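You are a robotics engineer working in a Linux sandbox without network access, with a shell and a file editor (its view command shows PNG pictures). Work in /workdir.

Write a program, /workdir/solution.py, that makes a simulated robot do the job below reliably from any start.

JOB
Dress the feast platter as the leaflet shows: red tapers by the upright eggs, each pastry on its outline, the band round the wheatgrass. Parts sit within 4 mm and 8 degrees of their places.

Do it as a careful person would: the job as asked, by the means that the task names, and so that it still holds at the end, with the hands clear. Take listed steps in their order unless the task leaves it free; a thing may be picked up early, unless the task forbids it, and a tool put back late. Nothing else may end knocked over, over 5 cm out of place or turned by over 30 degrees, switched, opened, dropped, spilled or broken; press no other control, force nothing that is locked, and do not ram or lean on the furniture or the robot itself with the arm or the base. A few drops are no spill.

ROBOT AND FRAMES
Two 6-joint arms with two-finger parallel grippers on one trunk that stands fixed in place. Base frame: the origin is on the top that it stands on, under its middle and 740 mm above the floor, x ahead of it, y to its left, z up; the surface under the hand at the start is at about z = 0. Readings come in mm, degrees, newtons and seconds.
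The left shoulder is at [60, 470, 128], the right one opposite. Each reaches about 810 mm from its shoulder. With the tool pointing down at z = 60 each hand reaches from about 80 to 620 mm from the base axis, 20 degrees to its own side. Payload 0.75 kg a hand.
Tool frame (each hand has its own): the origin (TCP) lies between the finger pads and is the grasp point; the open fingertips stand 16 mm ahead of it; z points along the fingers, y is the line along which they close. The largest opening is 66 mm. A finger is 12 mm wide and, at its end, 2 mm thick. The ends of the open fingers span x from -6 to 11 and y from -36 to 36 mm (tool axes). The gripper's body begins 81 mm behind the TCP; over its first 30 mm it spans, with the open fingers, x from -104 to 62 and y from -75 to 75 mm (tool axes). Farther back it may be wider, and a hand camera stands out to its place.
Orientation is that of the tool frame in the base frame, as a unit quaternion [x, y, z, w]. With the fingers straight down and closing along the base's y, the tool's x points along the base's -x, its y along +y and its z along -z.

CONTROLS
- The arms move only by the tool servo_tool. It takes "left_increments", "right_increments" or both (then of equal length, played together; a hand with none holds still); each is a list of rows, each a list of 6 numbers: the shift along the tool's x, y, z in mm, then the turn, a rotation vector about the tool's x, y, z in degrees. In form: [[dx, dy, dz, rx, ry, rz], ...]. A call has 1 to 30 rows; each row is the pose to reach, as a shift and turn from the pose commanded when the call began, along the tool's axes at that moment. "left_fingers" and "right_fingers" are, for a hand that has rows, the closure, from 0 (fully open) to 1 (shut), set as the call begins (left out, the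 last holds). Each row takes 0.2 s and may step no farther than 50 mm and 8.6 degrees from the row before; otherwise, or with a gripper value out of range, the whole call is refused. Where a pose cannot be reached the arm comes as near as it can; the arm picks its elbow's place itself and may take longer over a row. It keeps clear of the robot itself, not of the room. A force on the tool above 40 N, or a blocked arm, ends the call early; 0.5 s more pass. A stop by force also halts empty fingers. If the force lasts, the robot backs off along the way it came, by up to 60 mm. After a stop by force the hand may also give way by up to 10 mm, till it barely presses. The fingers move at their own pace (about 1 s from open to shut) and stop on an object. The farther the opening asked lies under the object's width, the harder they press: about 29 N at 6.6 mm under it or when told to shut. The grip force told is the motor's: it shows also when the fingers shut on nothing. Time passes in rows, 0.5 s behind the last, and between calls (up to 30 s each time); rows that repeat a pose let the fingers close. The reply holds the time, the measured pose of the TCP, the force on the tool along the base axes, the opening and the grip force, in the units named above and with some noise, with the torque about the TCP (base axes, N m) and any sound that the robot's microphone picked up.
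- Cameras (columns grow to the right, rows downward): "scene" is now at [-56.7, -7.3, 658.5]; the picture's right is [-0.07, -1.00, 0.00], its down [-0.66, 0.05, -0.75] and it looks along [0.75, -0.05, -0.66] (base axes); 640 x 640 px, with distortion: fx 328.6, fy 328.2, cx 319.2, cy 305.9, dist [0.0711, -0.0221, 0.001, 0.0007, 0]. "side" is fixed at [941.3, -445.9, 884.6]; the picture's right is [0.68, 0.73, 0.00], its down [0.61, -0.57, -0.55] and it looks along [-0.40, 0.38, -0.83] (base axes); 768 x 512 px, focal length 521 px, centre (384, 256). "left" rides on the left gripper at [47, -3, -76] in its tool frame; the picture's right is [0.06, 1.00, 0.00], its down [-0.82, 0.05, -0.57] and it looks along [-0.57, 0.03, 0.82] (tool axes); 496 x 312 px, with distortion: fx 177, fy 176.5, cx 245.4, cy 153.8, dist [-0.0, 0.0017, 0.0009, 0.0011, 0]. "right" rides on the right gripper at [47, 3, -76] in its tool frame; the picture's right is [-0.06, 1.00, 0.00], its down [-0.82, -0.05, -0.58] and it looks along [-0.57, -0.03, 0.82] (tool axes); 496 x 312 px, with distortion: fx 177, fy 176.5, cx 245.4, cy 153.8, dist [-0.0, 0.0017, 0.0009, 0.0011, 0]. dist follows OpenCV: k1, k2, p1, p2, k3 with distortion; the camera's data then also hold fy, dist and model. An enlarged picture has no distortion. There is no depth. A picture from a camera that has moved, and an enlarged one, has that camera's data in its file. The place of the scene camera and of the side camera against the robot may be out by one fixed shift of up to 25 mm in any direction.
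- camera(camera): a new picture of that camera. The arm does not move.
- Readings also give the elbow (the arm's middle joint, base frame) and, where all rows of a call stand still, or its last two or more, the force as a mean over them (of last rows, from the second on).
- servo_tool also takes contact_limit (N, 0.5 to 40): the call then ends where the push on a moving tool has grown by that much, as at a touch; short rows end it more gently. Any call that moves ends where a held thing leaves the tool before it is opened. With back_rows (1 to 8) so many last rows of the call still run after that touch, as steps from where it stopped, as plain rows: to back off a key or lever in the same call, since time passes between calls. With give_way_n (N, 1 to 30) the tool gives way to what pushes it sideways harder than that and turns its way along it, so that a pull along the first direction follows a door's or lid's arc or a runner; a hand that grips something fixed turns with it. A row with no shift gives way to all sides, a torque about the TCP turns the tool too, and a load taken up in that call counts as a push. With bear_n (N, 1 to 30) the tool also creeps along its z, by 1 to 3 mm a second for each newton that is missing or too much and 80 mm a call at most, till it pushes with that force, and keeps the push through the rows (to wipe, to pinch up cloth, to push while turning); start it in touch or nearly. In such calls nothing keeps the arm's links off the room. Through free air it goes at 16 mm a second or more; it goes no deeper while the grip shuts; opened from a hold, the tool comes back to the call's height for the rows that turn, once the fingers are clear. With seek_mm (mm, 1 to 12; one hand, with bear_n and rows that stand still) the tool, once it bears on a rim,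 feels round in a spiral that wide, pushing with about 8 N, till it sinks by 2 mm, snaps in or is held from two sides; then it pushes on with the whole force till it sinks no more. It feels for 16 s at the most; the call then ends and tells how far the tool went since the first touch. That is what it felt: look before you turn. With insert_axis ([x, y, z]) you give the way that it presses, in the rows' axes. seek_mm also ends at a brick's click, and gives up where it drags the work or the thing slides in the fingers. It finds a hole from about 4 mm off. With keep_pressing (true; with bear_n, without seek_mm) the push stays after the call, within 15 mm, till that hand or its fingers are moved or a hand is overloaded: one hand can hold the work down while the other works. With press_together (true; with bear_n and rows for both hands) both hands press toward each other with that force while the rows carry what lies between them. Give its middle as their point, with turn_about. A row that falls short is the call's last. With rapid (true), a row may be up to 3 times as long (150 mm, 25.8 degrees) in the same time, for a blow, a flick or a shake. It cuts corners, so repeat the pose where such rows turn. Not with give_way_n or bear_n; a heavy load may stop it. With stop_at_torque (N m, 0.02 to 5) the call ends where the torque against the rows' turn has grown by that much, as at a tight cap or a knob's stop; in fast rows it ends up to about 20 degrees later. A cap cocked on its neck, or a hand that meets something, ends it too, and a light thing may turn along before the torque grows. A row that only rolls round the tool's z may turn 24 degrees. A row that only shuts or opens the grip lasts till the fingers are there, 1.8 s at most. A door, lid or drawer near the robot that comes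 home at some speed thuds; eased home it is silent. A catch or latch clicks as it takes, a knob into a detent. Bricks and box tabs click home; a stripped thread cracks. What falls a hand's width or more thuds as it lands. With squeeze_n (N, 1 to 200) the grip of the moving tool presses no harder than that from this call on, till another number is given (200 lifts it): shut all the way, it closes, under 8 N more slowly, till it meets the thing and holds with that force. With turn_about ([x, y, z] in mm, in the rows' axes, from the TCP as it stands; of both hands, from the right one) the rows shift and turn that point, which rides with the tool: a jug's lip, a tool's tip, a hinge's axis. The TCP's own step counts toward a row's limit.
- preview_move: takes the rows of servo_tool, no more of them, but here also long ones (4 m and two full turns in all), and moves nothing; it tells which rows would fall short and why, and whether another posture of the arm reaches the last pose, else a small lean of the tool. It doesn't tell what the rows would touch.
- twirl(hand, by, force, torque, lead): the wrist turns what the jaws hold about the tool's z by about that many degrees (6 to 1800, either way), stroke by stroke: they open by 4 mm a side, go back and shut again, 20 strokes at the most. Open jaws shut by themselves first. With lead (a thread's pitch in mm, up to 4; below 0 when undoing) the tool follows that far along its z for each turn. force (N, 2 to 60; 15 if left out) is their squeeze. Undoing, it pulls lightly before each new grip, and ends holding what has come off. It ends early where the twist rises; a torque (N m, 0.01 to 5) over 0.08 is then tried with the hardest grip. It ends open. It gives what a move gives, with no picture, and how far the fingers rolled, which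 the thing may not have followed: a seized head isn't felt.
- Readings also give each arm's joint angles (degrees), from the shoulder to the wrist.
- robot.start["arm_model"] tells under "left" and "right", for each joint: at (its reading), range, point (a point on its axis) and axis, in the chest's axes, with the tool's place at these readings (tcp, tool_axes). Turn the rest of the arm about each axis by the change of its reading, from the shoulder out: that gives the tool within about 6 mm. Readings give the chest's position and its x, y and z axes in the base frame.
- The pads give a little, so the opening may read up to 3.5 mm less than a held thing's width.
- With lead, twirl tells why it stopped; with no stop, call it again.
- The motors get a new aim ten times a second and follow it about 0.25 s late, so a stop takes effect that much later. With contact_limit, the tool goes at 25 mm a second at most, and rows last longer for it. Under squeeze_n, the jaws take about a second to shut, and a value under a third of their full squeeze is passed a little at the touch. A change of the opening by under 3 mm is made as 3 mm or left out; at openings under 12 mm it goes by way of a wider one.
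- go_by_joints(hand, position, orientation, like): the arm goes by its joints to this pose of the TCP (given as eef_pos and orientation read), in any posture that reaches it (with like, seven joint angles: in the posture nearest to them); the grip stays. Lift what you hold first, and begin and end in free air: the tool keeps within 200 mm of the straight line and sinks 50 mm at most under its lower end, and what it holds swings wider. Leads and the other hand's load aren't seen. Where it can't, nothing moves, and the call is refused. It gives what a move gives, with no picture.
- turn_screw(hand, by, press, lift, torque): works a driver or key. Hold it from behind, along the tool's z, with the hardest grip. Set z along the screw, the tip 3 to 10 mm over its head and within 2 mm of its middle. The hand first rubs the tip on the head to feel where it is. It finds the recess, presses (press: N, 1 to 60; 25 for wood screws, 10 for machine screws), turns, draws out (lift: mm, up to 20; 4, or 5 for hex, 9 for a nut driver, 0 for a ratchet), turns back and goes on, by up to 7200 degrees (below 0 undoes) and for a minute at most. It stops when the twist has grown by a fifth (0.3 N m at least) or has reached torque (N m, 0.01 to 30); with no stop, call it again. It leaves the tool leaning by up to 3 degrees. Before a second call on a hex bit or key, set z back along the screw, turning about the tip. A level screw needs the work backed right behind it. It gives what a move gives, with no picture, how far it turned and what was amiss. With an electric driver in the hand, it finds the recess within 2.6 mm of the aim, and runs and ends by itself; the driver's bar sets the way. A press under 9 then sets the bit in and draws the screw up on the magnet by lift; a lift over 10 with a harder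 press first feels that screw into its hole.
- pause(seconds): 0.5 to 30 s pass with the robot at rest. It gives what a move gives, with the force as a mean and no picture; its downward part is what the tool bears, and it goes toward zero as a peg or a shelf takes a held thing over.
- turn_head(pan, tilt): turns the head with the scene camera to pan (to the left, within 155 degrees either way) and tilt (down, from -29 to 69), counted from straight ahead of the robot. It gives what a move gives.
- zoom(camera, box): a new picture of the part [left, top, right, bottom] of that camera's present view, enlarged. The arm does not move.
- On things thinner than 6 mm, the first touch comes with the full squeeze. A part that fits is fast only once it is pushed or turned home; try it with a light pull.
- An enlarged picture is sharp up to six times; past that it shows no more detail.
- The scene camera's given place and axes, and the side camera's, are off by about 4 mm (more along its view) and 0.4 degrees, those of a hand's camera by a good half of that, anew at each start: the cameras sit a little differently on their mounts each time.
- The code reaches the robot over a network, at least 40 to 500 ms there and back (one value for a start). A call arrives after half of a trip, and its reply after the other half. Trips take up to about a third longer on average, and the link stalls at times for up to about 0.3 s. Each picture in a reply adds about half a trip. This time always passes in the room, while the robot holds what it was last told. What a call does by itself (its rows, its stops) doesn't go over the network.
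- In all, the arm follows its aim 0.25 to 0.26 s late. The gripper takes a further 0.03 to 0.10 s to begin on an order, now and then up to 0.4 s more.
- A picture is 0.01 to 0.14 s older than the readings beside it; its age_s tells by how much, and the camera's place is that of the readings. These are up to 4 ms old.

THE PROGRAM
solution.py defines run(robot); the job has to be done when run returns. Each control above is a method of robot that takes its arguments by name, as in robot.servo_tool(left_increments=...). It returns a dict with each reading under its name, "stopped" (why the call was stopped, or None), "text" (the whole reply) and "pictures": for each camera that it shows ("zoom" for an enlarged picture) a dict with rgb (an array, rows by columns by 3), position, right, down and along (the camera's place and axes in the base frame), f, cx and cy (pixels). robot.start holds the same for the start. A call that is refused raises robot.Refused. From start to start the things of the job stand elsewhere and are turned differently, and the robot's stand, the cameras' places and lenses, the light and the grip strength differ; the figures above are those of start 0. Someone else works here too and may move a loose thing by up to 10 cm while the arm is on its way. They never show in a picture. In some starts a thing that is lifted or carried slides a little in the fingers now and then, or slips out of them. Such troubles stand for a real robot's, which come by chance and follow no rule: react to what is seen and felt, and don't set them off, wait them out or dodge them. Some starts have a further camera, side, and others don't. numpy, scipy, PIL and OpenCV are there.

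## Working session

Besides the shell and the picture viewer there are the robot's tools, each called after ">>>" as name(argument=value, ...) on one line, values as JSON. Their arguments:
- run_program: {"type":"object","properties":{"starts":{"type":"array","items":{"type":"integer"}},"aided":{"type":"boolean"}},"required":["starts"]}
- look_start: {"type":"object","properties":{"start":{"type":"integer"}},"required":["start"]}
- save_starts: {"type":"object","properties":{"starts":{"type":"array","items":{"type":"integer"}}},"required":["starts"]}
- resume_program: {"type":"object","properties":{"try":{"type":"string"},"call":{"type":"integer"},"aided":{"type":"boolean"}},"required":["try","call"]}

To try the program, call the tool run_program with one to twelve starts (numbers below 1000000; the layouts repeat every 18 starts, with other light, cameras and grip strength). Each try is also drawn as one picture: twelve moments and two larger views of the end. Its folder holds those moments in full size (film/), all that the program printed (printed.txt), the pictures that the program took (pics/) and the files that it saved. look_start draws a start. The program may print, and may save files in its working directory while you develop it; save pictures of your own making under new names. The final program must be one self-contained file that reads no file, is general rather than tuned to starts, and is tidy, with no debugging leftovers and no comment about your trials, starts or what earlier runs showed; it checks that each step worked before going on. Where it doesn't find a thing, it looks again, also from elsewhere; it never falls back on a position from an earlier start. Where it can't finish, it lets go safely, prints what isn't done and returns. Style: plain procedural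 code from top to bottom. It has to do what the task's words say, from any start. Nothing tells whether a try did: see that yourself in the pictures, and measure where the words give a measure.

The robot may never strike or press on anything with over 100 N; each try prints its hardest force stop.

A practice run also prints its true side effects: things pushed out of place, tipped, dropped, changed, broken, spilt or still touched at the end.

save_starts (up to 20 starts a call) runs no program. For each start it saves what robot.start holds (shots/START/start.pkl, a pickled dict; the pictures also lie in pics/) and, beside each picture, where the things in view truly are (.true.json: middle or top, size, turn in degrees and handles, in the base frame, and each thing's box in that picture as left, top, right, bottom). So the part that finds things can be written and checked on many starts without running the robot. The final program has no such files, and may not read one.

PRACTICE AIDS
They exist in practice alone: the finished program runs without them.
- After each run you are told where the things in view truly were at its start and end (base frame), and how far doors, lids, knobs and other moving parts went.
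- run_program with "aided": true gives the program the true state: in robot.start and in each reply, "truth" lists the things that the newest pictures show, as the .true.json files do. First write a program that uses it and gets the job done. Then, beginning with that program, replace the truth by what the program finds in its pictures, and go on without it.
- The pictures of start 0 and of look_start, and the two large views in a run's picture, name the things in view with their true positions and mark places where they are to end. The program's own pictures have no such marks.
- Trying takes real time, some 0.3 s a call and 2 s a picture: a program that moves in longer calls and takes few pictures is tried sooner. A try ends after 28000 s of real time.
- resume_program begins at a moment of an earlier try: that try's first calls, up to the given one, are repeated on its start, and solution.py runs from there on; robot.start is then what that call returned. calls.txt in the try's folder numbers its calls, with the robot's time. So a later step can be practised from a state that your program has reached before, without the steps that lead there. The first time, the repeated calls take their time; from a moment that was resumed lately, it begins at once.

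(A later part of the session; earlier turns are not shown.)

```bash
cd /workdir && cat src/p3c_world.py
```

```text
# ---------------------------------------------------------------- keeping track of the table

STRIPS = (-570, -430, -290, -150, -10, 110, 230, 360, 480)
# For a thing in a fitting: how high it sits, the height on it at which it is held, and its play there.
SEATS = {("egg", "cup"): (3.3, 25, 4), ("egg", "ring"): (2, 25, 0.6), ("band", "pot"): (36, 0, 2.5),
         ("pot", "collar"): (0, 3, 0.5), ("red taper", "socket"): (0, 7, 0.4), ("yellow taper", "socket"): (0, 7, 0.4)}
LIKENESS = {"pot": 0.27, "red taper": 0.5, "yellow taper": 0.47, "band": 0.36, "egg": 0.5, "pakhlava": 0.45,
            "shekerbura": 0.42, "platter": 0.4}


def ground(points, margin=0.0):
    """Height of the table, board or platter under the points."""
    height = np.where(norm(points[..., :2] - WORLD["platter"][:2, 3], axis=-1) < 163 + margin, FLOOR, 0.0)
    for board in WORLD["boards"]:
        inside = np.all(np.abs((points - board[:3, 3]) @ board[:3, :2]) < BOARD_HALF + margin, -1)
        height = np.where(inside, BOARD_TOP, height)
    return height


def on_platter(pose, platter=None):
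    return norm(pose[:2, 3] - (WORLD["platter"] if platter is None else platter)[:2, 3]) < 160


def scenery(*but):
    """All that stands on the table, but for the given things and those in a hand."""
    platter = WORLD["platter"]
    fittings = ([dict(kind="platter", pose=platter), dict(kind="collar", pose=platter)]
                + [dict(kind="ring", pose=platter @ turn("z", a) @ shift(122)) for a in (60, 180, 300)]
                + [dict(kind="socket", pose=platter @ turn("z", a) @ shift(65)) for a in range(0, 360, 60)])
    but += tuple(ARM[hand]["held"] for hand in HANDS)
    return [thing for thing in WORLD["fixed"] + fittings + WORLD["things"] if not any(thing is one for one in but)]


def placed_balls(kind, pose):
    return np.c_[apply(pose, KINDS[kind]["balls"][:, :3]), KINDS[kind]["balls"][:, 3]]


def obstacles(*but):
    return np.vstack([placed_balls(thing["kind"], thing["pose"]) for thing in scenery(*but)])


def seat(kind, pose):
    """Where the thing sits in a fitting: its point that is held there, where that belongs, and the play."""
    for other in scenery() if kind == "egg" or pose[2, 2] > 0.9 else ():
        if (kind, other["kind"]) in SEATS:
            height, held_at, play = SEATS[kind, other["kind"]]
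            place = apply(other["pose"], [0, 0, height + held_at])
            if norm((apply(pose, [0, 0, held_at]) - place)[:2]) < (13 if kind in ("egg", "band") else 8):
                return [0, 0, held_at], place, play
    return None


def downhill(kind, pose):
    """The way that the ground falls away under a pastry, or nothing where it is flat."""
    ring = circle(38, 0, 36)
    heights = ground(ring + pose[:3, 3])
    return heading(-heights @ ring) if kind in PASTRIES and np.ptp(heights) > 5 else None


def resting(kind, pose):
    if downhill(kind, pose) is not None:
        return pose
    fitting = seat(kind, pose)
    return shift(z=fitting[1][2] - apply(pose, fitting[0])[2] if fitting else -height_over_ground(kind, pose)) @ pose


def slid(view, kind, pose, rise):
    """The pose that lies so much higher and looks the same from this camera."""
    ray = middle_of(kind, pose) - view["pose"][:3, 3]
    return frame(ray * rise / min(ray[2], -1)) @ pose


def set_down(view, kind, pose):
    for _ in range(2):
        pose = slid(view, kind, pose, resting(kind, pose)[2, 3] - pose[2, 3])
    return resting(kind, pose)


def flat_sight(view, kind, guesses, span, others=(), parts=None):
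    return sight(view, kind, guesses, span, lambda pose: belief(kind, pose, [9, 9, 0.01, 0.01, 0.01, 4]), others, parts)


def find_furniture(robot):
    """Find the leaflet's stand and both boards, and with them the holders, cups and tea things."""
    found = []
    for kind, x, y, yaws in (("leaflet", 290, 0, range(-30, 31, 2)), ("board", 490, 290, range(-10, 11)),
                             ("board", 490, -350, range(-10, 11))):
        for span in (110, 220):
            view = look(robot, "scene", around((x - 100 * (kind == "leaflet"), y), 150 + span))
            seen = flat_sight(view, kind, [shift(x, y) @ turn("z", yaw) for yaw in yaws], span, found[:1])
            if seen["agreement"] > 0.25:
                break
        else:
            raise Trouble(f"the {kind} was not found")
        found.append(seen)
    leaflet, left, right = (seen["pose"] for seen in found)
    WORLD["boards"] = [left, right]
    WORLD["fixed"] = ([dict(kind="leaflet", pose=leaflet), dict(kind="tea things", pose=left)]
                      + [dict(kind="cup", pose=right @ shift(100, y, BOARD_TOP)) for y in (-78, 0, 78)]
                      + [dict(kind="holder", pose=right @ shift(x, y - 1, BOARD_TOP))
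                         for x in (-114, -61) for y in (-75, 0, 75)])


def leanings(view, kind, pose):
    """The pose, or for a pastry by a board's edge the ways that it may lie on, against or beside the board."""
    way, found = downhill(kind, pose), []
    level = frame(pose[:3, 3]) @ turn("z", heading(pose[:3, 0]))
    for tilt, lowest in () if way is None else ((0, BOARD_TOP), (0, 0), (9, 0), (18, 0), (27, 0)):
        lean = spun(kind, level, [tilt], turn("z", way)[:3, :3], "y")[0]
        lean = slid(view, kind, lean, lowest - apply(lean, KINDS[kind]["body"])[:, 2].min())
        if (ground(lean[:3, 3], 3 if lowest else -5) > FLOOR) == (lowest > 0):
            found.append(lean)
    return found or [pose]


def resting_belief(kind, pose):
    """What is expected of a thing that rests somewhere about this pose."""
    if downhill(kind, pose) is not None:
        return belief(kind, pose, [8, 8, 1.5, 4, 4, 15])
    if seat(kind, pose):
        (point, place, play), rough = seat(kind, pose), belief(kind, pose, [8, 8, 8, 4, 4, 15])
        return lambda trial: np.r_[rough(trial), (apply(trial, point) - place) / [play, play, 0.7]]
    tilt = 1.0 if pose[2, 2] > 0.999 and not on_platter(pose) else 4.0
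    return belief(kind, pose, [8, 8, 8, tilt, tilt, 15], resting=True)


def resting_sight(view, kind, guesses, span, others):
    return sight(view, kind, [set_down(view, kind, guess) for guess in guesses], span,
                 lambda pose: resting_belief(kind, set_down(view, kind, pose)), others)


def convincing(seen, share=1.0, visible=0.25):
    return seen["agreement"] > share * LIKENESS[seen["kind"]] and seen["visible"] > visible and seen["colouring"] > 0.5


def spun(kind, pose, angles, axes=np.eye(3), axis="z"):
    """The pose turned about its middle by each of the angles."""
    pivot = frame(middle_of(kind, pose), axes)
    return [pivot @ turn(axis, angle) @ inv(pivot) @ pose for angle in angles]


def attitudes(kind, fallen):
    """The ways a thing may rest."""
    if kind in PASTRIES:
        return [turn("z", yaw) for yaw in range(0, 180 if kind == "pakhlava" else 360, 15)]
    lying = [turn("z", yaw) @ turn("y", {"egg": 101, "pot": 97}.get(kind, 90))
             for yaw in range(0, 360, 10 if "taper" in kind else 20)]
    return [np.eye(4)] + lying * (fallen or kind == "egg")


def missing(kind):
    return KINDS[kind]["count"] - sum(thing["kind"] == kind for thing in WORLD["things"])


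def overlaps(kind, pose, allowed):
    """Whether a thing at this pose would lie inside one that is known."""
    mine = placed_balls(kind, pose)
    for other in WORLD["things"]:
        if norm(other["pose"][:3, 3] - pose[:3, 3]) < 130 and {kind, other["kind"]} != {"pot", "band"}:
            theirs = placed_balls(other["kind"], other["pose"])
            if np.min(norm(mine[:, None, :3] - theirs[:, :3], axis=-1) - mine[:, 3:] - theirs[:, 3]) < -allowed:
                return True
    return False


def framed(view, kind, pose):
    return not hidden(view, apply(pose, KINDS[kind]["body"]), []).any()


def admit(seen):
    """Add a sighting to the things known, unless it is weak, lies inside another or has proved false before."""
    kind, pose = seen["kind"], seen["pose"]
    false = any(kind == its and norm(middle_of(kind, pose) - place) < 9 for its, place in WORLD["mirages"])
    if not missing(kind) or not convincing(seen) or false or overlaps(kind, pose, 5.5):
        return False
    WORLD["things"].append(seen)
    return True


def search(view, kind, centres, fallen):
    """Add the things of this kind that show near the centres and are not known yet."""
    tint = KINDS[kind]["parts"][0]["tint"]
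    level = [shift(z=7 - apply(pose, KINDS[kind]["body"])[:, 2].min()) @ pose for pose in attitudes(kind, fallen)]
    poses = [frame([*centre, 0] - middle_of(kind, pose) * [1, 1, 0]) @ pose for centre in centres for pose in level]
    rough = candidates(view, [piece for piece in KINDS[kind]["parts"] if piece["normals"] is None], poses, 65, 1.5,
                       [thing for thing in WORLD["things"] if KINDS[thing["kind"]]["parts"][0]["tint"] is tint])
    rough = [pose for pose in rough[:400] if framed(view, kind, pose)]
    failures = 0
    while rough and missing(kind) and failures < 4:
        alike = [norm(middle_of(kind, pose) - middle_of(kind, rough[0])) < 14 for pose in rough]
        here, rough = list(itertools.compress(rough, alike)), [pose for pose, same in zip(rough, alike) if not same]
        if kind in PASTRIES:
            tries = [(spun(kind, here[0], range(0, 180 if kind == "pakhlava" else 360, 6)), 13)]
        else:
            tries = [(spun(kind, pose, (0, -7, 7)), 5) for upright in (True, False)
                     for pose in [pose for pose in here if (pose[2, 2] > 0.7) == upright][:2]]
        if not overlaps(kind, here[0], 8):
            sightings = [resting_sight(view, kind, [lean for guess in guesses for lean in leanings(view, kind, guess)],
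                                       span, scenery()) for guesses, span in tries]
            failures += not admit(max(sightings, key=lambda seen: seen["agreement"] + 0.12 * seen["pose"][2, 2]))


def forget(thing):
    WORLD["things"] = [other for other in WORLD["things"] if other is not thing]


def recheck(view):
    """Confirm, follow or forget each known thing that the picture should show.

    What was once seen to sit in its fitting on the platter stays there as long as its colours show.
    """
    for thing in [thing for thing in scenery() if thing["kind"] in LOOSE]:
        kind, pose, others = thing["kind"], thing["pose"], scenery(thing)
        bodies = blockers(view, kind, pose, others)
        edges = framed(view, kind, pose) and all_edges(view, pose, KINDS[kind]["parts"], 1.2, bodies)
        if not edges or edges["clear"].mean() < 0.3:
            continue
        borne, thing["view"] = agreement(edges, pose), view
        shows = on_platter(pose) and colouring(view, kind, pose, bodies) > 0.5
        if borne < 1.3 * LIKENESS[kind] and not (shows and thing.get("seated")):
            seen = resting_sight(view, kind, spun(kind, pose, (0, -6, 6)), 8, others)
            if convincing(seen, 0.9) and seen["agreement"] > borne + 0.12:
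                thing.update(seen)
            elif borne < 0.55 * LIKENESS[kind] and edges["clear"].mean() > 0.45 and not (shows and in_place(thing)):
                forget(thing)
        thing["seated"] = kind not in PASTRIES and in_place(thing)


def move_platter(pose):
    for thing in scenery():
        if thing["kind"] in LOOSE and on_platter(thing["pose"]):
            thing["pose"] = pose @ inv(WORLD["platter"]) @ thing["pose"]
    WORLD["platter"] = pose


def find_platter(robot, wide=True):
    """Follow the platter, with what lies on it; returns the picture, or nothing where it is not found nearby."""
    for span, yaws in ((10, (0, -3, 3)), (140, range(-56, 57, 4)))[:1 + wide]:
        for _ in range(2):
            before = WORLD["platter"]
            view = look(robot, "scene", around(before[:3, 3], 165 + span, 0, 60))
            others = [thing for thing in scenery() if thing["kind"] != "platter"]
            seen = flat_sight(view, "platter", spun("platter", before, yaws), span, others)
            if seen["agreement"] < LIKENESS["platter"] * (0.6 if span > 10 else 1):
                break
            move_platter(shift(*seen["pose"][:2, 3], FLOOR) @ turn("z", heading(seen["pose"][:3, 0])))
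            if span == 10:
                return view
            span, yaws = 10, (0, -3, 3)
    if wide:
        raise Trouble("the platter was not found")
    return None


def survey(robot, everywhere=False):
    """Check the platter and the side of the table that is worked from next; look all over for whatever is missing."""
    views, boards = {}, np.mean([board[0, 3] for board in WORLD["boards"]])

    def strip(x, y):
        if (x, y) not in views:
            views[x, y] = look(robot, "scene", box([x - 200, x + 200], [y - 105, y + 105], [0, 70]))
            recheck(views[x, y])
        return views[x, y]

    view = find_platter(robot)
    recheck(view)
    for kind, slot in open_slots(filter(missing, LOOSE)):
        admit(resting_sight(view, kind, [WORLD["platter"] @ slot], 0, scenery()))
    for thing in WORLD["things"]:
        if not on_platter(thing["pose"]) and (everywhere or thing["kind"] in next_step()):
            x = boards + (35 if thing["pose"][0, 3] > boards - 135 else -130)
            strip(x, min(STRIPS, key=lambda y: abs(y - thing["pose"][1, 3]) - 60 * ((x, y) in views)))
    for (x, fallen), kind in itertools.product(((35, False), (35, True), (-130, True)), LOOSE):
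        home = 300 if KINDS[kind]["hand"] == "left" else -350
        for y in sorted(STRIPS, key=lambda y: abs(y - home)):
            if missing(kind) and abs(y - home) < 500 and (everywhere or kind in next_step() or not fallen):
                search(strip(boards + x, y), kind, box(boards + x + np.array([-150, -40, 70, 170]), [y - 40, y + 40],
                                                       [0])[:, :2], fallen)


def look_around(robot, kind):
    """Search from above with the hands' cameras for what the scene camera does not show."""
    home = 300 if KINDS[kind]["hand"] == "left" else -350
    for y, x in itertools.product(sorted(range(-460, 430, 220), key=lambda y: abs(y - home))[:4], (120, -100)):
        hand, spot = HANDS[y < 0], np.array([WORLD["home"][0, 3] + x, y, 0])
        outward = unit((spot - SHOULDER[hand]) * [1, 1, 0])
        above = within_reach(hand, pointing_down(spot - 130 * outward + [0, 0, 210], heading(outward)))
        if missing(kind) and travel(robot, hand, above, must=False):
            search(look(robot, hand, around(spot, 150)), kind, box(*(spot[:2, None] + [-55, 55]), [0])[:, :2], True)
            travel(robot, hand, PARK[hand])


def inspect(robot, hand, thing):
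    """Refine a resting thing's pose with the hand's camera; trouble where it is not there."""
    kind, pose, others = thing["kind"], thing["pose"], scenery(thing)
    view = look(robot, hand, around(middle_of(kind, pose), KINDS[kind]["radius"] + 8, 0, 2 * middle_of(kind, pose)[2]))
    families = [spun(kind, lean, (0, -6, 6)) for way in spun(kind, pose, (0, 180)[:1 + (kind == "shekerbura")])
                for lean in leanings(thing["view"], kind, way)]
    if kind == "egg":
        ways = [set_down(thing["view"], kind, frame(middle_of(kind, pose) - middle_of(kind, way)) @ way)
                for way in attitudes(kind, True)]
        families += [ways[:1], ways[1:]]
    best = (-np.inf, None, None)
    for guesses in families:
        close = resting_sight(view, kind, guesses, 9, others)
        far = resting_sight(thing["view"], kind, [close["pose"]], 9, others)
        apart = norm(middle_of(kind, close["pose"]) - middle_of(kind, far["pose"]))
        score = close["agreement"] + far["agreement"] - apart / 12
        if convincing(close, 0.85) and apart < 7 and score > best[0]:
            best = (score, close, far)
    if best[1] is None:
        forget(thing)
        WORLD["mirages"].append((kind, middle_of(kind, pose)))
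        raise Trouble(f"the {kind} is no longer where it was")
    thing["pose"] = merged(kind, [seen for seen in best[1:] if convincing(seen, 0.85)],
                           resting_belief(kind, resting(kind, best[1]["pose"])), hand)


def merged(kind, sightings, surprise, trusted):
    """One pose from the sightings of a hand's camera and of the scene camera, true to the trusted one."""
    slack = [0.25 if seen["view"]["camera"] == trusted else 0.8 for seen in sightings]
    pose = sightings[0]["pose"]
    for reach in (12, 4, 2):
        pose = adjust(kind, pose, [seen["edges"] for seen in sightings], surprise, reach, slack)
    return pose


FIRM, SLACK = [1, 0.7, 1, 1, 1.2, 1.5], [3, 1, 3, 2, 6, 3]


def sight_held(view, kind, poses, span, doubt, grip):
    return sight(view, kind, poses, span, lambda rough: belief(kind, rough, doubt, grip[:3, :3]), scenery())


def support(sightings):
    """The share of all visible outline that the pictures bear out."""
    return np.average([seen["agreement"] for seen in sightings], weights=[seen["visible"] + 0.01 for seen in sightings])


def has_slid(robot, hand, measure):
    """Look whether the held thing has moved in the fingers and, if asked, measure how it sits there."""
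    thing, grip = ARM[hand]["held"], tool(hand)
    kind, pose, pivot = thing["kind"], grip @ thing["in_hand"], grip @ frame(PAD)
    span = middle_of(kind, pose) + (KINDS[kind]["radius"] + 6) * box(*[(-0.8, 0.8)] * 3)
    views = [look(robot, camera, span) for camera in (("scene",) if kind == "pot" else (hand, "scene")[:1 + measure])]
    sightings, slid = [sight_held(view, kind, [pose], 0, FIRM, grip) for view in views], False
    if support(sightings) < 1.3 * LIKENESS[kind] and sightings[0]["visible"] > 0.3:
        guesses = [pivot @ turn("y", angle) @ inv(pivot) @ pose for angle in sorted(range(-42, 43, 6), key=abs)]
        guesses += spun(kind, pose, range(-48, 49, 6), pose[:3, :3]) if kind in PASTRIES else []
        first = max((sight_held(views[0], kind, guesses[:count], reach, SLACK, grip) for count, reach in ((3, 5), (99, 16))),
                    key=lambda seen: seen["agreement"] * min(seen["visible"], sightings[0]["visible"]))
        again = [first] + [sight_held(view, kind, [first["pose"]], 5, SLACK, grip) for view in views[1:]]
        if convincing(first, 0.85) and support(again) > support(sightings) + (0.12 if measure else 0.28):
            sightings, slid = again, True
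    sightings = [seen for seen in sightings if convincing(seen, 0.7, 0.15)]
    if sightings and measure:
        pose = merged(kind, sightings, belief(kind, pose, SLACK if slid else FIRM, grip[:3, :3]), "scene")
    thing["pose"], thing["in_hand"] = pose, inv(grip) @ pose
    return slid
```

```bash
cd /workdir && cat src/p4_move.py src/p5_calib.py src/p6_plan.py
```

```text
# ---------------------------------------------------------------- keeping clear

def faces(corners):
    return np.unique(ConvexHull(corners).equations.round(3), axis=0)


PAD = np.array([3.0, 0, 12])
FINGER = np.vstack([box(xs, ys, [z]) for z, xs, ys in (
    (16, (-2, 9), (0, 2.5)), (-20, (-15, 17), (3.3, 18.5)), (-50, (-27, 29), (6, 27.5)), (-81, (-24, 24), (6, 29)))])
BODY = [box((-38, 32), (-75, 75), (-104, -80)), box((-114, -38), (-23, 23), (-141, -91)),
        box((32, 62), (-14, 14), (-94, -71)), box((-42, 26), (-30, 30), (-225, -104))]
FINGER_FACES, BODY_FACES = faces(FINGER), [faces(part) for part in BODY]
FOREARM_FACES = faces(box((-42, 42), (-42, 42), (-35, 335)))
FINGER_EDGES = np.vstack([FINGER[:4] + (FINGER[4:8] - FINGER[:4]) * t for t in np.linspace(0, 1, 7)] + [FINGER[8:]])


def depth(points, planes):
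    """Distance from a convex body, below nought inside it."""
    return np.max(points @ planes[:, :3].T + planes[:, 3], -1)


def gripper_bodies(pose, gap):
    return ([FINGER_FACES @ inv(pose @ np.diag([1, side, 1, 1]) @ shift(y=gap / 2)) for side in (1, -1)]
            + [planes @ inv(pose) for planes in BODY_FACES])


def arm_bodies(camera):
    """Faces of the parts of the arms that may be in this camera's way."""
    if camera != "scene":
        return gripper_bodies(tool(camera), ARM[camera]["gap"])[:2]
    bodies = []
    for hand in HANDS:
        elbow = ARM[hand]["base"] @ links(hand, ARM[hand]["q"] + ARM[hand]["offsets"])[2]
        bodies += gripper_bodies(tool(hand), ARM[hand]["gap"]) + [FOREARM_FACES @ inv(elbow)]
    return bodies


def near(balls, points, reach):
    low, high = points.min(0) - reach, points.max(0) + reach
    return balls[np.all((balls[:, :3] + balls[:, 3:] > low) & (balls[:, :3] - balls[:, 3:] < high), 1)]


def hand_room(pose, opening, balls):
    """Least distance from the gripper to the balls, and its least height above the ground."""
    local = (balls[:, :3] - pose[:3, 3]) @ pose[:3, :3]
    close = (np.abs(local[:, 1]) < 100 + balls[:, 3]) & (np.abs(local[:, 0] + 25) < 115 + balls[:, 3])
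    local, radius = local[close], balls[close, 3]
    low = local[:, 2] > -105 - radius
    folded = np.c_[local[low, 0], np.abs(local[low, 1]) - opening / 2, local[low, 2]]
    room = np.min(depth(folded, FINGER_FACES) - radius[low], initial=25)
    high = local[:, 2] < -45 + radius
    for planes in BODY_FACES:
        room = np.min(depth(local[high], planes) - radius[high] - 2, initial=room)
    edge = FINGER_EDGES + [0, opening / 2, 0]
    points = apply(pose, np.vstack([edge, edge * [1, -1, 1], *BODY]))
    return room, np.min(points[:, 2] - ground(points, 3))


def arm_room(hand, q, balls):
    """Least distance from the upper arm, elbow and forearm to the balls."""
    parts = [ARM[hand]["base"] @ part for part in links(hand, q + ARM[hand]["offsets"])]
    spine = np.vstack([apply(parts[1], [[0, 0, z] for z in (180, 240, 300)]),
                       apply(parts[2], [[0, 0, z] for z in range(0, 301, 30)])])
    balls = near(balls, spine, 70)
    return np.min(norm(spine[:, None] - balls[:, :3], axis=-1) - balls[:, 3] - 45, initial=25)


def load_room(pose, load, balls):
    """Least distance from a carried thing, given as balls in the tool frame, to the balls and the ground."""
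    centres = apply(pose, load[:, :3])
    balls = near(balls, centres, 25 + load[:, 3].max())
    gaps = norm(centres[:, None] - balls[:, :3], axis=-1) - balls[:, 3] - load[:, 3:]
    return min(np.min(gaps, initial=25), np.min(centres[:, 2] - load[:, 3] - ground(centres, 8)))


def room_at(hand, q, opening, balls, load=None):
    pose = tool_at(hand, q)
    room = min(*hand_room(pose, opening, balls), arm_room(hand, q, balls) + 6)
    return room if load is None else min(room, load_room(pose, load, balls))


def within_reach(hand, pose):
    """The pose, drawn towards the shoulder as far as needed to keep the elbow bent."""
    for _ in range(60):
        q = joints_for(hand, pose)
        if min(q[2], q[2] + ARM[hand]["offsets"][2]) > JOINT_LOW[2] - 2:
            break
        wrist = pose[:3, 3] - HAND_LENGTH * pose[:3, 2] - SHOULDER[hand]
        pose = frame(-2 * unit(wrist * [1, 1, 0])) @ pose
    return pose


def lifted(hand, pose, height):
    return within_reach(hand, shift(z=max(0.0, height - pose[2, 3])) @ pose)


def swing(hand, start, end, height, pace):
    """Postures of an eased move by the joints, the tool kept at or above the height."""
    a, b = joints_for(hand, start), joints_for(hand, end)
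    steps = tool_at(hand, a + (b - a) * np.linspace(0, 1, 9)[:, None])
    steps = np.array([to_row(inv(p) @ q) for p, q in zip(steps, steps[1:])])
    count = 1 + int(11 * max(norm(steps[:, :3], axis=1).max() / pace, norm(steps[:, 3:], axis=1).max() / 7.5))
    shares = np.arange(1, count + 1) / count
    path = []
    for share in shares - 0.06 * np.sin(2 * np.pi * shares):
        plain = a + (b - a) * share
        raised = joints_for(hand, lifted(hand, tool_at(hand, plain), height))
        path.append(allowed(raised if np.abs(raised - plain).max() < 40 else plain))
    return path


def route(hand, goal, opening, balls, load):
    """Up, across and down to the goal, no higher than needed; nothing where no way is clear."""
    start, pace = tool(hand), 40 if load is None else 30
    ends = min(room_at(hand, q, opening, balls, load) for q in (ARM[hand]["q"], joints_for(hand, goal)))
    heights = np.arange(min(start[2, 3], goal[2, 3]), 330, 12)
    for height, needed in sorted(itertools.product(heights, (12, 6)), key=lambda way: way[0] - 10 * way[1]):
        above, over = lifted(hand, start, height), lifted(hand, goal, height)
        rise = line(hand, start, above, 20) if height > start[2, 3] + 1 else []
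        across = swing(hand, above, over, height, pace)
        sink = line(hand, over, goal, 15) if height > goal[2, 3] + 1 else []
        finer = [(a + b) / 2 for a, b in zip([ARM[hand]["q"], *rise][-1:] + across, across)] + across
        if (all(room_at(hand, q, opening, balls, load) > needed for q in finer)
                and all(room_at(hand, q, opening, balls, load) > min(ends - 2, 4) for q in rise + sink)):
            return rise + rise[-1:] + across + across[-1:] * bool(sink) + sink
    return None


def travel(robot, hand, goal, opening=None, must=True):
    """Take the hand, with what it holds, to the goal by a clear way."""
    arm = ARM[hand]
    options = {} if opening is None else {hand + "_fingers": closure(opening)}
    for _ in range(3):
        held = arm["held"]
        load = None if held is None else placed_balls(held["kind"], held["in_hand"])
        path = route(hand, goal, max(arm["gap"], opening or 0), obstacles(), load)
        if path is None:
            break
        stopped = drive(robot, {hand: path}, **options)
        if not stopped:
            return True
        if held is not None and not holding(hand):
            raise Trouble(f"the {held['kind']} slipped out")
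        anchor(robot, hand)
    if must:
        raise Trouble(f"the {hand} hand found no clear way")
    return False


# ---------------------------------------------------------------- calibrating the arms

PARK = {hand: pointing_down([260, -520 * SIDE[hand], 260]) for hand in HANDS}
VIEWPOINTS = np.array([[-14, 28, 48, -29, 95, -64], [-7, -4, 110, 9, 34, -118], [-8, 22, 84, -39, 30, -70],
                       [-18, 39, 51, 38, 101, -30], [-35, 2, 114, 60, 53, -11], [-6, 22, 72, 10, 98, 16],
                       [-2, 22, 85, 46, 33, 74], [-13, 49, 36, 48, 80, 134], [-43, 11, 89, 41, 72, 156]], float)
ARM_DOUBT = np.r_[[3] * 6, 15, 15, 3, 0.6, 0.6, 0.6, 1.5, 1.5, 5, 0.25, 0.25, 0.25]


def take_stock(robot):
    for store in (ARM, LENS, WORLD):
        store.clear()
    for camera in ("scene",) + HANDS:
        LENS[camera] = dict(robot.start["pictures"][camera], gain=np.ones(3, np.float32))
    WORLD.update(scene=given_pose(LENS["scene"]), platter=shift(510, 0, FLOOR), things=[], boards=[], fixed=[],
                 mirages=[], abandoned=[], doubt=0, step=(), finished=False)
    for hand in HANDS:
        ARM[hand] = dict(sent=reading_pose(robot.start, hand), held=None, lag=np.c_[np.zeros(6), -SAG, FRICTION],
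                         lag_spread=np.tile(np.diag([0.1, 0.2, 0.1]) ** 2, (6, 1, 1)),
                         given_mount=inv(reading_pose(robot.start, hand)) @ given_pose(LENS[hand]))
        set_errors(hand, np.zeros(18))
    note(robot.start)


def set_errors(hand, errors):
    ARM[hand].update(offsets=errors[:6], mount=ARM[hand]["given_mount"] @ from_row(errors[12:]),
                     base=frame(SHOULDER[hand]) @ from_row(errors[6:12]) @ frame(-SHOULDER[hand]))


def fit_arm(hand, sightings):
    """Fit joint offsets, base and camera mount to the platter poses seen; returns each sighting's misfit."""
    errors, trust = np.zeros(18), np.ones(len(sightings))

    def misfit(change):
        set_errors(hand, errors + change)
        return np.concatenate([root @ to_row(inv(seen) @ inv(tool_at(hand, q) @ ARM[hand]["mount"]) @ WORLD["platter"])
                               for q, seen, root in sightings])

    for turn_of_fit in range(7):
        error, slope = jacobian(misfit, 18)
        sizes = norm(error.reshape(-1, 6), axis=1)
        if turn_of_fit > 2:
            trust = 1 / (1 + (sizes / 4) ** 2)
        weight = np.repeat(trust, 6)
        errors = errors - np.linalg.solve(slope.T @ (slope * weight[:, None]) + np.diag(ARM_DOUBT ** -2.0),
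                                          slope.T @ (weight * error) + errors / ARM_DOUBT ** 2)
    set_errors(hand, errors)
    return sizes


def sight_platter(robot, hand, first):
    """The platter's pose in the hand camera, or nothing where too little of it shows."""
    platter = WORLD["platter"]
    view = look(robot, hand, around(platter[:3, 3], 220 if first else 175))
    yaw = heading(platter[:3, 0])
    guesses = [platter, search_platter(view, platter[:3, 3], 75, yaw + np.arange(-12, 13, 2))]
    fits = [fit_marks(view, guess, [20, 20, 20, 5, 5, 5], (16, 12, 8, 6, 4, 3, 2)) for guess in guesses]
    seen, information, count = max(fits, key=lambda fit: fit[2])
    if count < 120:
        return []
    if first:
        balance(hand, view, seen)
    spread = 9 * inv(information) + np.diag([0.15] * 3 + [0.04] * 3) ** 2
    return [(view["q"], inv(view["pose"]) @ seen, np.linalg.cholesky(inv(spread)).T)]


def calibrate(robot, hand):
    """Look at the platter from many postures to learn where this hand truly is."""
    for _ in range(3):
        sightings, before = [], WORLD["platter"]
        facing = SIDE[hand] * heading(before[:3, 3] - SHOULDER[hand])
        for viewpoint in VIEWPOINTS:
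            q = viewpoint + [min(facing, 52), 0, 0, 0, 0, 0] - ARM[hand]["offsets"]
            if travel(robot, hand, tool_at(hand, q), must=False):
                sightings += sight_platter(robot, hand, not sightings)
            if sightings:
                sizes = fit_arm(hand, sightings)
        travel(robot, hand, PARK[hand])
        find_platter(robot)
        if sightings and np.sum(sizes < 4) >= 5 and norm(to_row(inv(before) @ WORLD["platter"])) < 1.5:
            return
    raise Trouble(f"the {hand} arm could not be calibrated")


# ---------------------------------------------------------------- choosing grips

def grip(point, yaw=0.0, pitch=0.0, roll=0.0):
    """A tool pose in a thing's own frame, with the pads about the point."""
    return frame(point) @ turn("z", yaw) @ turn("x", roll) @ turn("y", 180 + pitch) @ frame(-PAD)


def low_grip(x, tips, yaw, pitch, roll=0.0):
    """A grip on a flat thing that keeps the fingertips so high above its base."""
    dip = np.abs([np.cos(np.radians(pitch)), *np.sin(np.radians([pitch, roll]))]) @ [4, 6, 22]
    return grip((x, 0, tips + dip), yaw, pitch, roll)


def pastry_grips(x, yaws, skews, wall):
    """Square, low grips are best; others reach a pastry that lies awkwardly. Above its wall it slopes away."""
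    grips = []
    for tips, roll in itertools.product((4.2, 8.5), (0, -5, 5, -10, 10)):
        beyond = tips + 0.77 * abs(roll) - wall
        grips += [(low_grip(x, tips, yaw + skew, pitch, roll),
                   (skew / 22) ** 2 + (roll / 9) ** 2 + (tips > 5) + 2 * ramp(beyond, -3, 1))
                  for yaw, skew, pitch in itertools.product(yaws, skews, range(-56, 57, 8)) if beyond < 1]
    return grips


def handling(grips, symmetry, squeeze, heights):
    """Grips with their costs, the turns that leave the thing looking the same, and the squeeze in newtons.

    The heights over its place are those at which it is carried, lined up and let go.
    """
    return dict(grips=np.array([pose for pose, _ in grips]), costs=np.array([cost for _, cost in grips], float),
                spins=turn("z", np.arange(0, 360, symmetry)), squeeze=squeeze, rise=heights[0], stops=heights[1:])


TAPER_HANDLING = handling([(grip((0, 0, z), 0, pitch), z / 60 - 0.7) for z in (42, 56, 70)
                           for pitch in range(-100, 101, 10)], 15, 9, (58, 22, 4))
HANDLING = {
    "pot": handling([(grip((0, 0, 24), 0, pitch), 0) for pitch in range(-100, 101, 5)], 15, 9, (88, 12, 3.5)),
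    "band": handling([(low_grip(0, 3.8, 0, pitch), 0) for pitch in range(-50, 51, 5)], 15, 3, (80, 69, 2.5)),
    "red taper": TAPER_HANDLING,
    "yellow taper": TAPER_HANDLING,
    "egg": handling([(grip((0, 0, 25.5), 0, pitch, roll), abs(roll) / 40) for roll in (0, -25, 25, -50, 50)
                     for pitch in range(-160, 161, 20 if roll else 5)], 15, 7, (45, 16, 3)),
    "pakhlava": handling(pastry_grips(0, (-31, 31), (0, -14, 14, -28, 28), 17), 180, 3, (35, 9, 1.5)),
    "shekerbura": handling(pastry_grips(2.8, (-90, 90), (0, -15, 15, -30, 30, -45, 45), 11.5), 360, 3, (35, 9, 1.5)),
}
EXTRA_MOVE = 3.0


def awkwardness(hand, kind, tools, floor):
    """A cost for each tool pose, from its lean and from how near the joints come to their limits."""
    lean = angle_between(tools[..., :3, 2], [0, 0, -1])
    half = KINDS[kind]["width"] / 2
    corners = np.vstack([box((-2, 9), (-half, half), [16]), *BODY[:3]])
    possible = lean < 63
    possible[possible] = (tools[possible][:, 2, :3] @ corners.T).min(1) + tools[possible][:, 2, 3] > floor - 1
    margin = np.minimum(*[joint_margin(hand, joints_for(hand, shift(z=z) @ tools[possible]))
                          for z in (0, HANDLING[kind]["rise"])])
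    cost = np.full(lean.shape, np.inf)
    cost[possible] = np.where(margin > 0, (lean[possible] / 35) ** 2 + 1.5 * ramp(margin, 10, 0) ** 2, np.inf)
    return cost


def crowding(hand, kind, pose, tool_pose, balls, slack=0.0):
    """A cost for how tight it is round the fingers and how much they hide, and the opening that suits best."""
    own = placed_balls(kind, pose) - [0, 0, 0, slack]
    close = np.vstack([near(balls, apply(tool_pose, [PAD, [0, 0, -140]]), 135), own])
    swept = np.vstack([close - [0, 0, z, 0] for z in (0, 9, 20, 35)])
    cost, best = np.inf, 66.0
    for opening in np.unique(np.minimum(KINDS[kind]["width"] + np.array([8, 13, 19, 30]), 66)):
        room, height = hand_room(tool_pose, opening, swept)
        if room > 0.5 and height > 0.5:
            cost, best = min((cost, best), (5 * ramp(room, 6 + slack, 0.5) ** 2 + 4 * ramp(height, 4, 0.5) ** 2, opening))
    if arm_room(hand, joints_for(hand, tool_pose), balls) < 3:
        return np.inf, best
    covered = behind(WORLD["scene"][:3, 3], own[:, :3], gripper_bodies(tool_pose, KINDS[kind]["width"]))
    return cost + (3 if kind == "pot" else 0.8) * covered.mean() ** 2, best


def ease(hand, kind, pose, balls):
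    """The cost of the best way to hold a thing that is at this pose."""
    way = HANDLING[kind]
    tools = pose @ way["spins"] @ way["grips"][:, None]
    cost = awkwardness(hand, kind, tools, ground(pose[:3, 3], -20)) + way["costs"][:, None]
    best = np.inf
    for k in np.argsort(cost, axis=None)[:60]:
        if cost.flat[k] + 0.3 < best:
            best = min(best, cost.flat[k] + crowding(hand, kind, pose, tools.reshape(-1, 4, 4)[k], balls)[0])
    return best


def free_spots(hand, kind, balls):
    """Resting poses on clear flat ground in easy reach, where a thing can be put down and taken anew."""
    x, y = np.meshgrid(np.arange(390.0, 660, 15), SHOULDER[hand][1] + SIDE[hand] * np.arange(-100.0, 300, 15))
    spots = np.c_[x.ravel(), y.ravel(), np.zeros(x.size)]
    under = ground(spots[:, None] + circle(KINDS[kind]["radius"] + 8, 0, 16))
    spots = spots[(np.ptp(under, axis=1) == 0) & (under[:, 0] != FLOOR)]
    room = np.array([np.min(norm(balls[:, :2] - spot[:2], axis=1) - balls[:, 3]) for spot in spots]) - KINDS[kind]["radius"]
    poses = []
    for distance in (400, 520):
        merit = np.minimum(room, 45) - 0.2 * np.abs(norm((spots - SHOULDER[hand])[:, :2], axis=1) - distance)
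        if room[np.argmax(merit)] > 0:
            poses += [resting(kind, frame(spots[np.argmax(merit)] - middle_of(kind, way) * [1, 1, 0]) @ way)
                      for way in attitudes(kind, kind != "band")]
    return poses


def plan_move(hand, thing, goals):
    """The first move of the easiest way to one of the goals, by way of up to two free spots.

    Gives the tool's pose and opening for taking the thing, unless it is held, and for putting it down.
    """
    kind, held, balls = thing["kind"], ARM[hand]["held"] is thing, obstacles(thing)
    grips, extra = HANDLING[kind]["grips"], HANDLING[kind]["costs"]
    if held:
        grips, extra = np.concatenate([grips, [inv(thing["in_hand"])]]), np.r_[extra, 0]
    poses = [thing["pose"], *goals, *free_spots(hand, kind, balls)]
    holds = HANDLING[kind]["spins"] @ grips[:, None]
    cost = np.array([awkwardness(hand, kind, pose @ holds, ground(pose[:3, 3], -20)) for pose in poses])
    for k in range(1 + held * len(goals)):
        cost[k] += np.abs(joints_for(hand, poses[k] @ holds) - ARM[hand]["q"]).max(-1) / 200
    cost += np.random.default_rng(len(WORLD["failures"])).random(cost.shape[:2] + (1,)) * WORLD["doubt"]
    openings = {}
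    if held:
        cost[0] = np.inf
        cost[0, -1, 0], openings[0, len(grips) - 1, 0] = 0, None
    arrived = np.where([0 < k <= len(goals) for k in range(len(poses))], 0, np.inf)
    least = cost.min(2)
    for _ in range(1500):
        to_go = [arrived]
        for _ in range(2):
            onward = np.min(least + to_go[-1][:, None], 0) + extra
            to_go.append(np.r_[np.inf, np.minimum(arrived, np.min(least + onward, 1) + EXTRA_MOVE)[1:]])
        chain, state = [], 0
        while arrived[state] > 0:
            total = least[state] + extra + least + to_go.pop()[:, None]
            after, g = np.unravel_index(np.argmin(total), total.shape)
            if total[after, g] == np.inf:
                return None
            chain += [(s, g, np.argmin(cost[s, g])) for s in (state, after)]
            state = after
        unchecked = [step for step in chain if step not in openings]
        if not unchecked:
            take, put = (poses[s] @ holds[g, m] for s, g, m in chain[:2])
            return dict(take=take, put=put, goal=poses[chain[1][0]], final=len(chain) == 2,
                        opening=openings[chain[0]], release=openings[chain[1]],
                        cost=[(round(cost[c], 1), extra[c[1]]) for c in chain])
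        for s, g, m in unchecked:
            penalty, openings[s, g, m] = crowding(hand, kind, poses[s], poses[s] @ holds[g, m], balls,
                                                  2.5 * (held and g == len(grips) - 1))
            cost[s, g, m] += penalty
            least[s, g] = cost[s, g].min()
    return None


# ---------------------------------------------------------------- the leaflet's design

STEPS = (("pot",), ("band",), ("red taper", "yellow taper"), ("egg",), ("pakhlava",), ("shekerbura",))
PATIENCE = 8
SLOTS = {kind: [turn("z", angle) @ shift(radius, 0, height) for angle in angles] for kind, radius, height, angles in (
    ("pot", 0, 0, [0]), ("band", 0, SEATS["band", "pot"][0], [0]), ("red taper", 65, 0, range(60, 360, 120)),
    ("yellow taper", 65, 0, range(0, 360, 120)), ("egg", 122, SEATS["egg", "ring"][0], range(60, 360, 120)),
    ("pakhlava", 122, 0, range(30, 360, 60)), ("shekerbura", 122, 0, range(0, 360, 120)))}


def twin(kind, goal, pose):
    """Of the poses that look the same as the goal, the one nearest to the pose."""
    between = (inv(goal) @ pose)[:2, :2]
    yaw = np.degrees(np.arctan2(between[1, 0] - between[0, 1], between[0, 0] + between[1, 1]))
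    return goal @ turn("z", yaw - (wrap(yaw, 360 / len(HANDLING[kind]["spins"])) if kind in PASTRIES else 0))


def misplacement(kind, pose, goal):
    """How many mm and degrees a thing is from the goal."""
    goal = twin(kind, goal, pose)
    return norm(middle_of(kind, pose) - middle_of(kind, goal)), norm(to_row(inv(goal) @ pose)[3:])


def fills(thing, slot):
    distance, angle = misplacement(thing["kind"], thing["pose"], WORLD["platter"] @ slot)
    return distance < (3 if thing["kind"] in PASTRIES else 4) and angle < 6


def in_place(thing):
    return any(fills(thing, slot) for slot in SLOTS[thing["kind"]])


def open_slots(kinds):
    return [(kind, slot) for kind in kinds for slot in SLOTS[kind]
            if not any(thing["kind"] == kind and fills(thing, slot) for thing in WORLD["things"])]


def next_step():
    """The kinds of the first step that is neither done nor given up."""
    return next((kinds for kinds in STEPS if open_slots(kinds) and kinds not in WORLD["abandoned"]), ())
```

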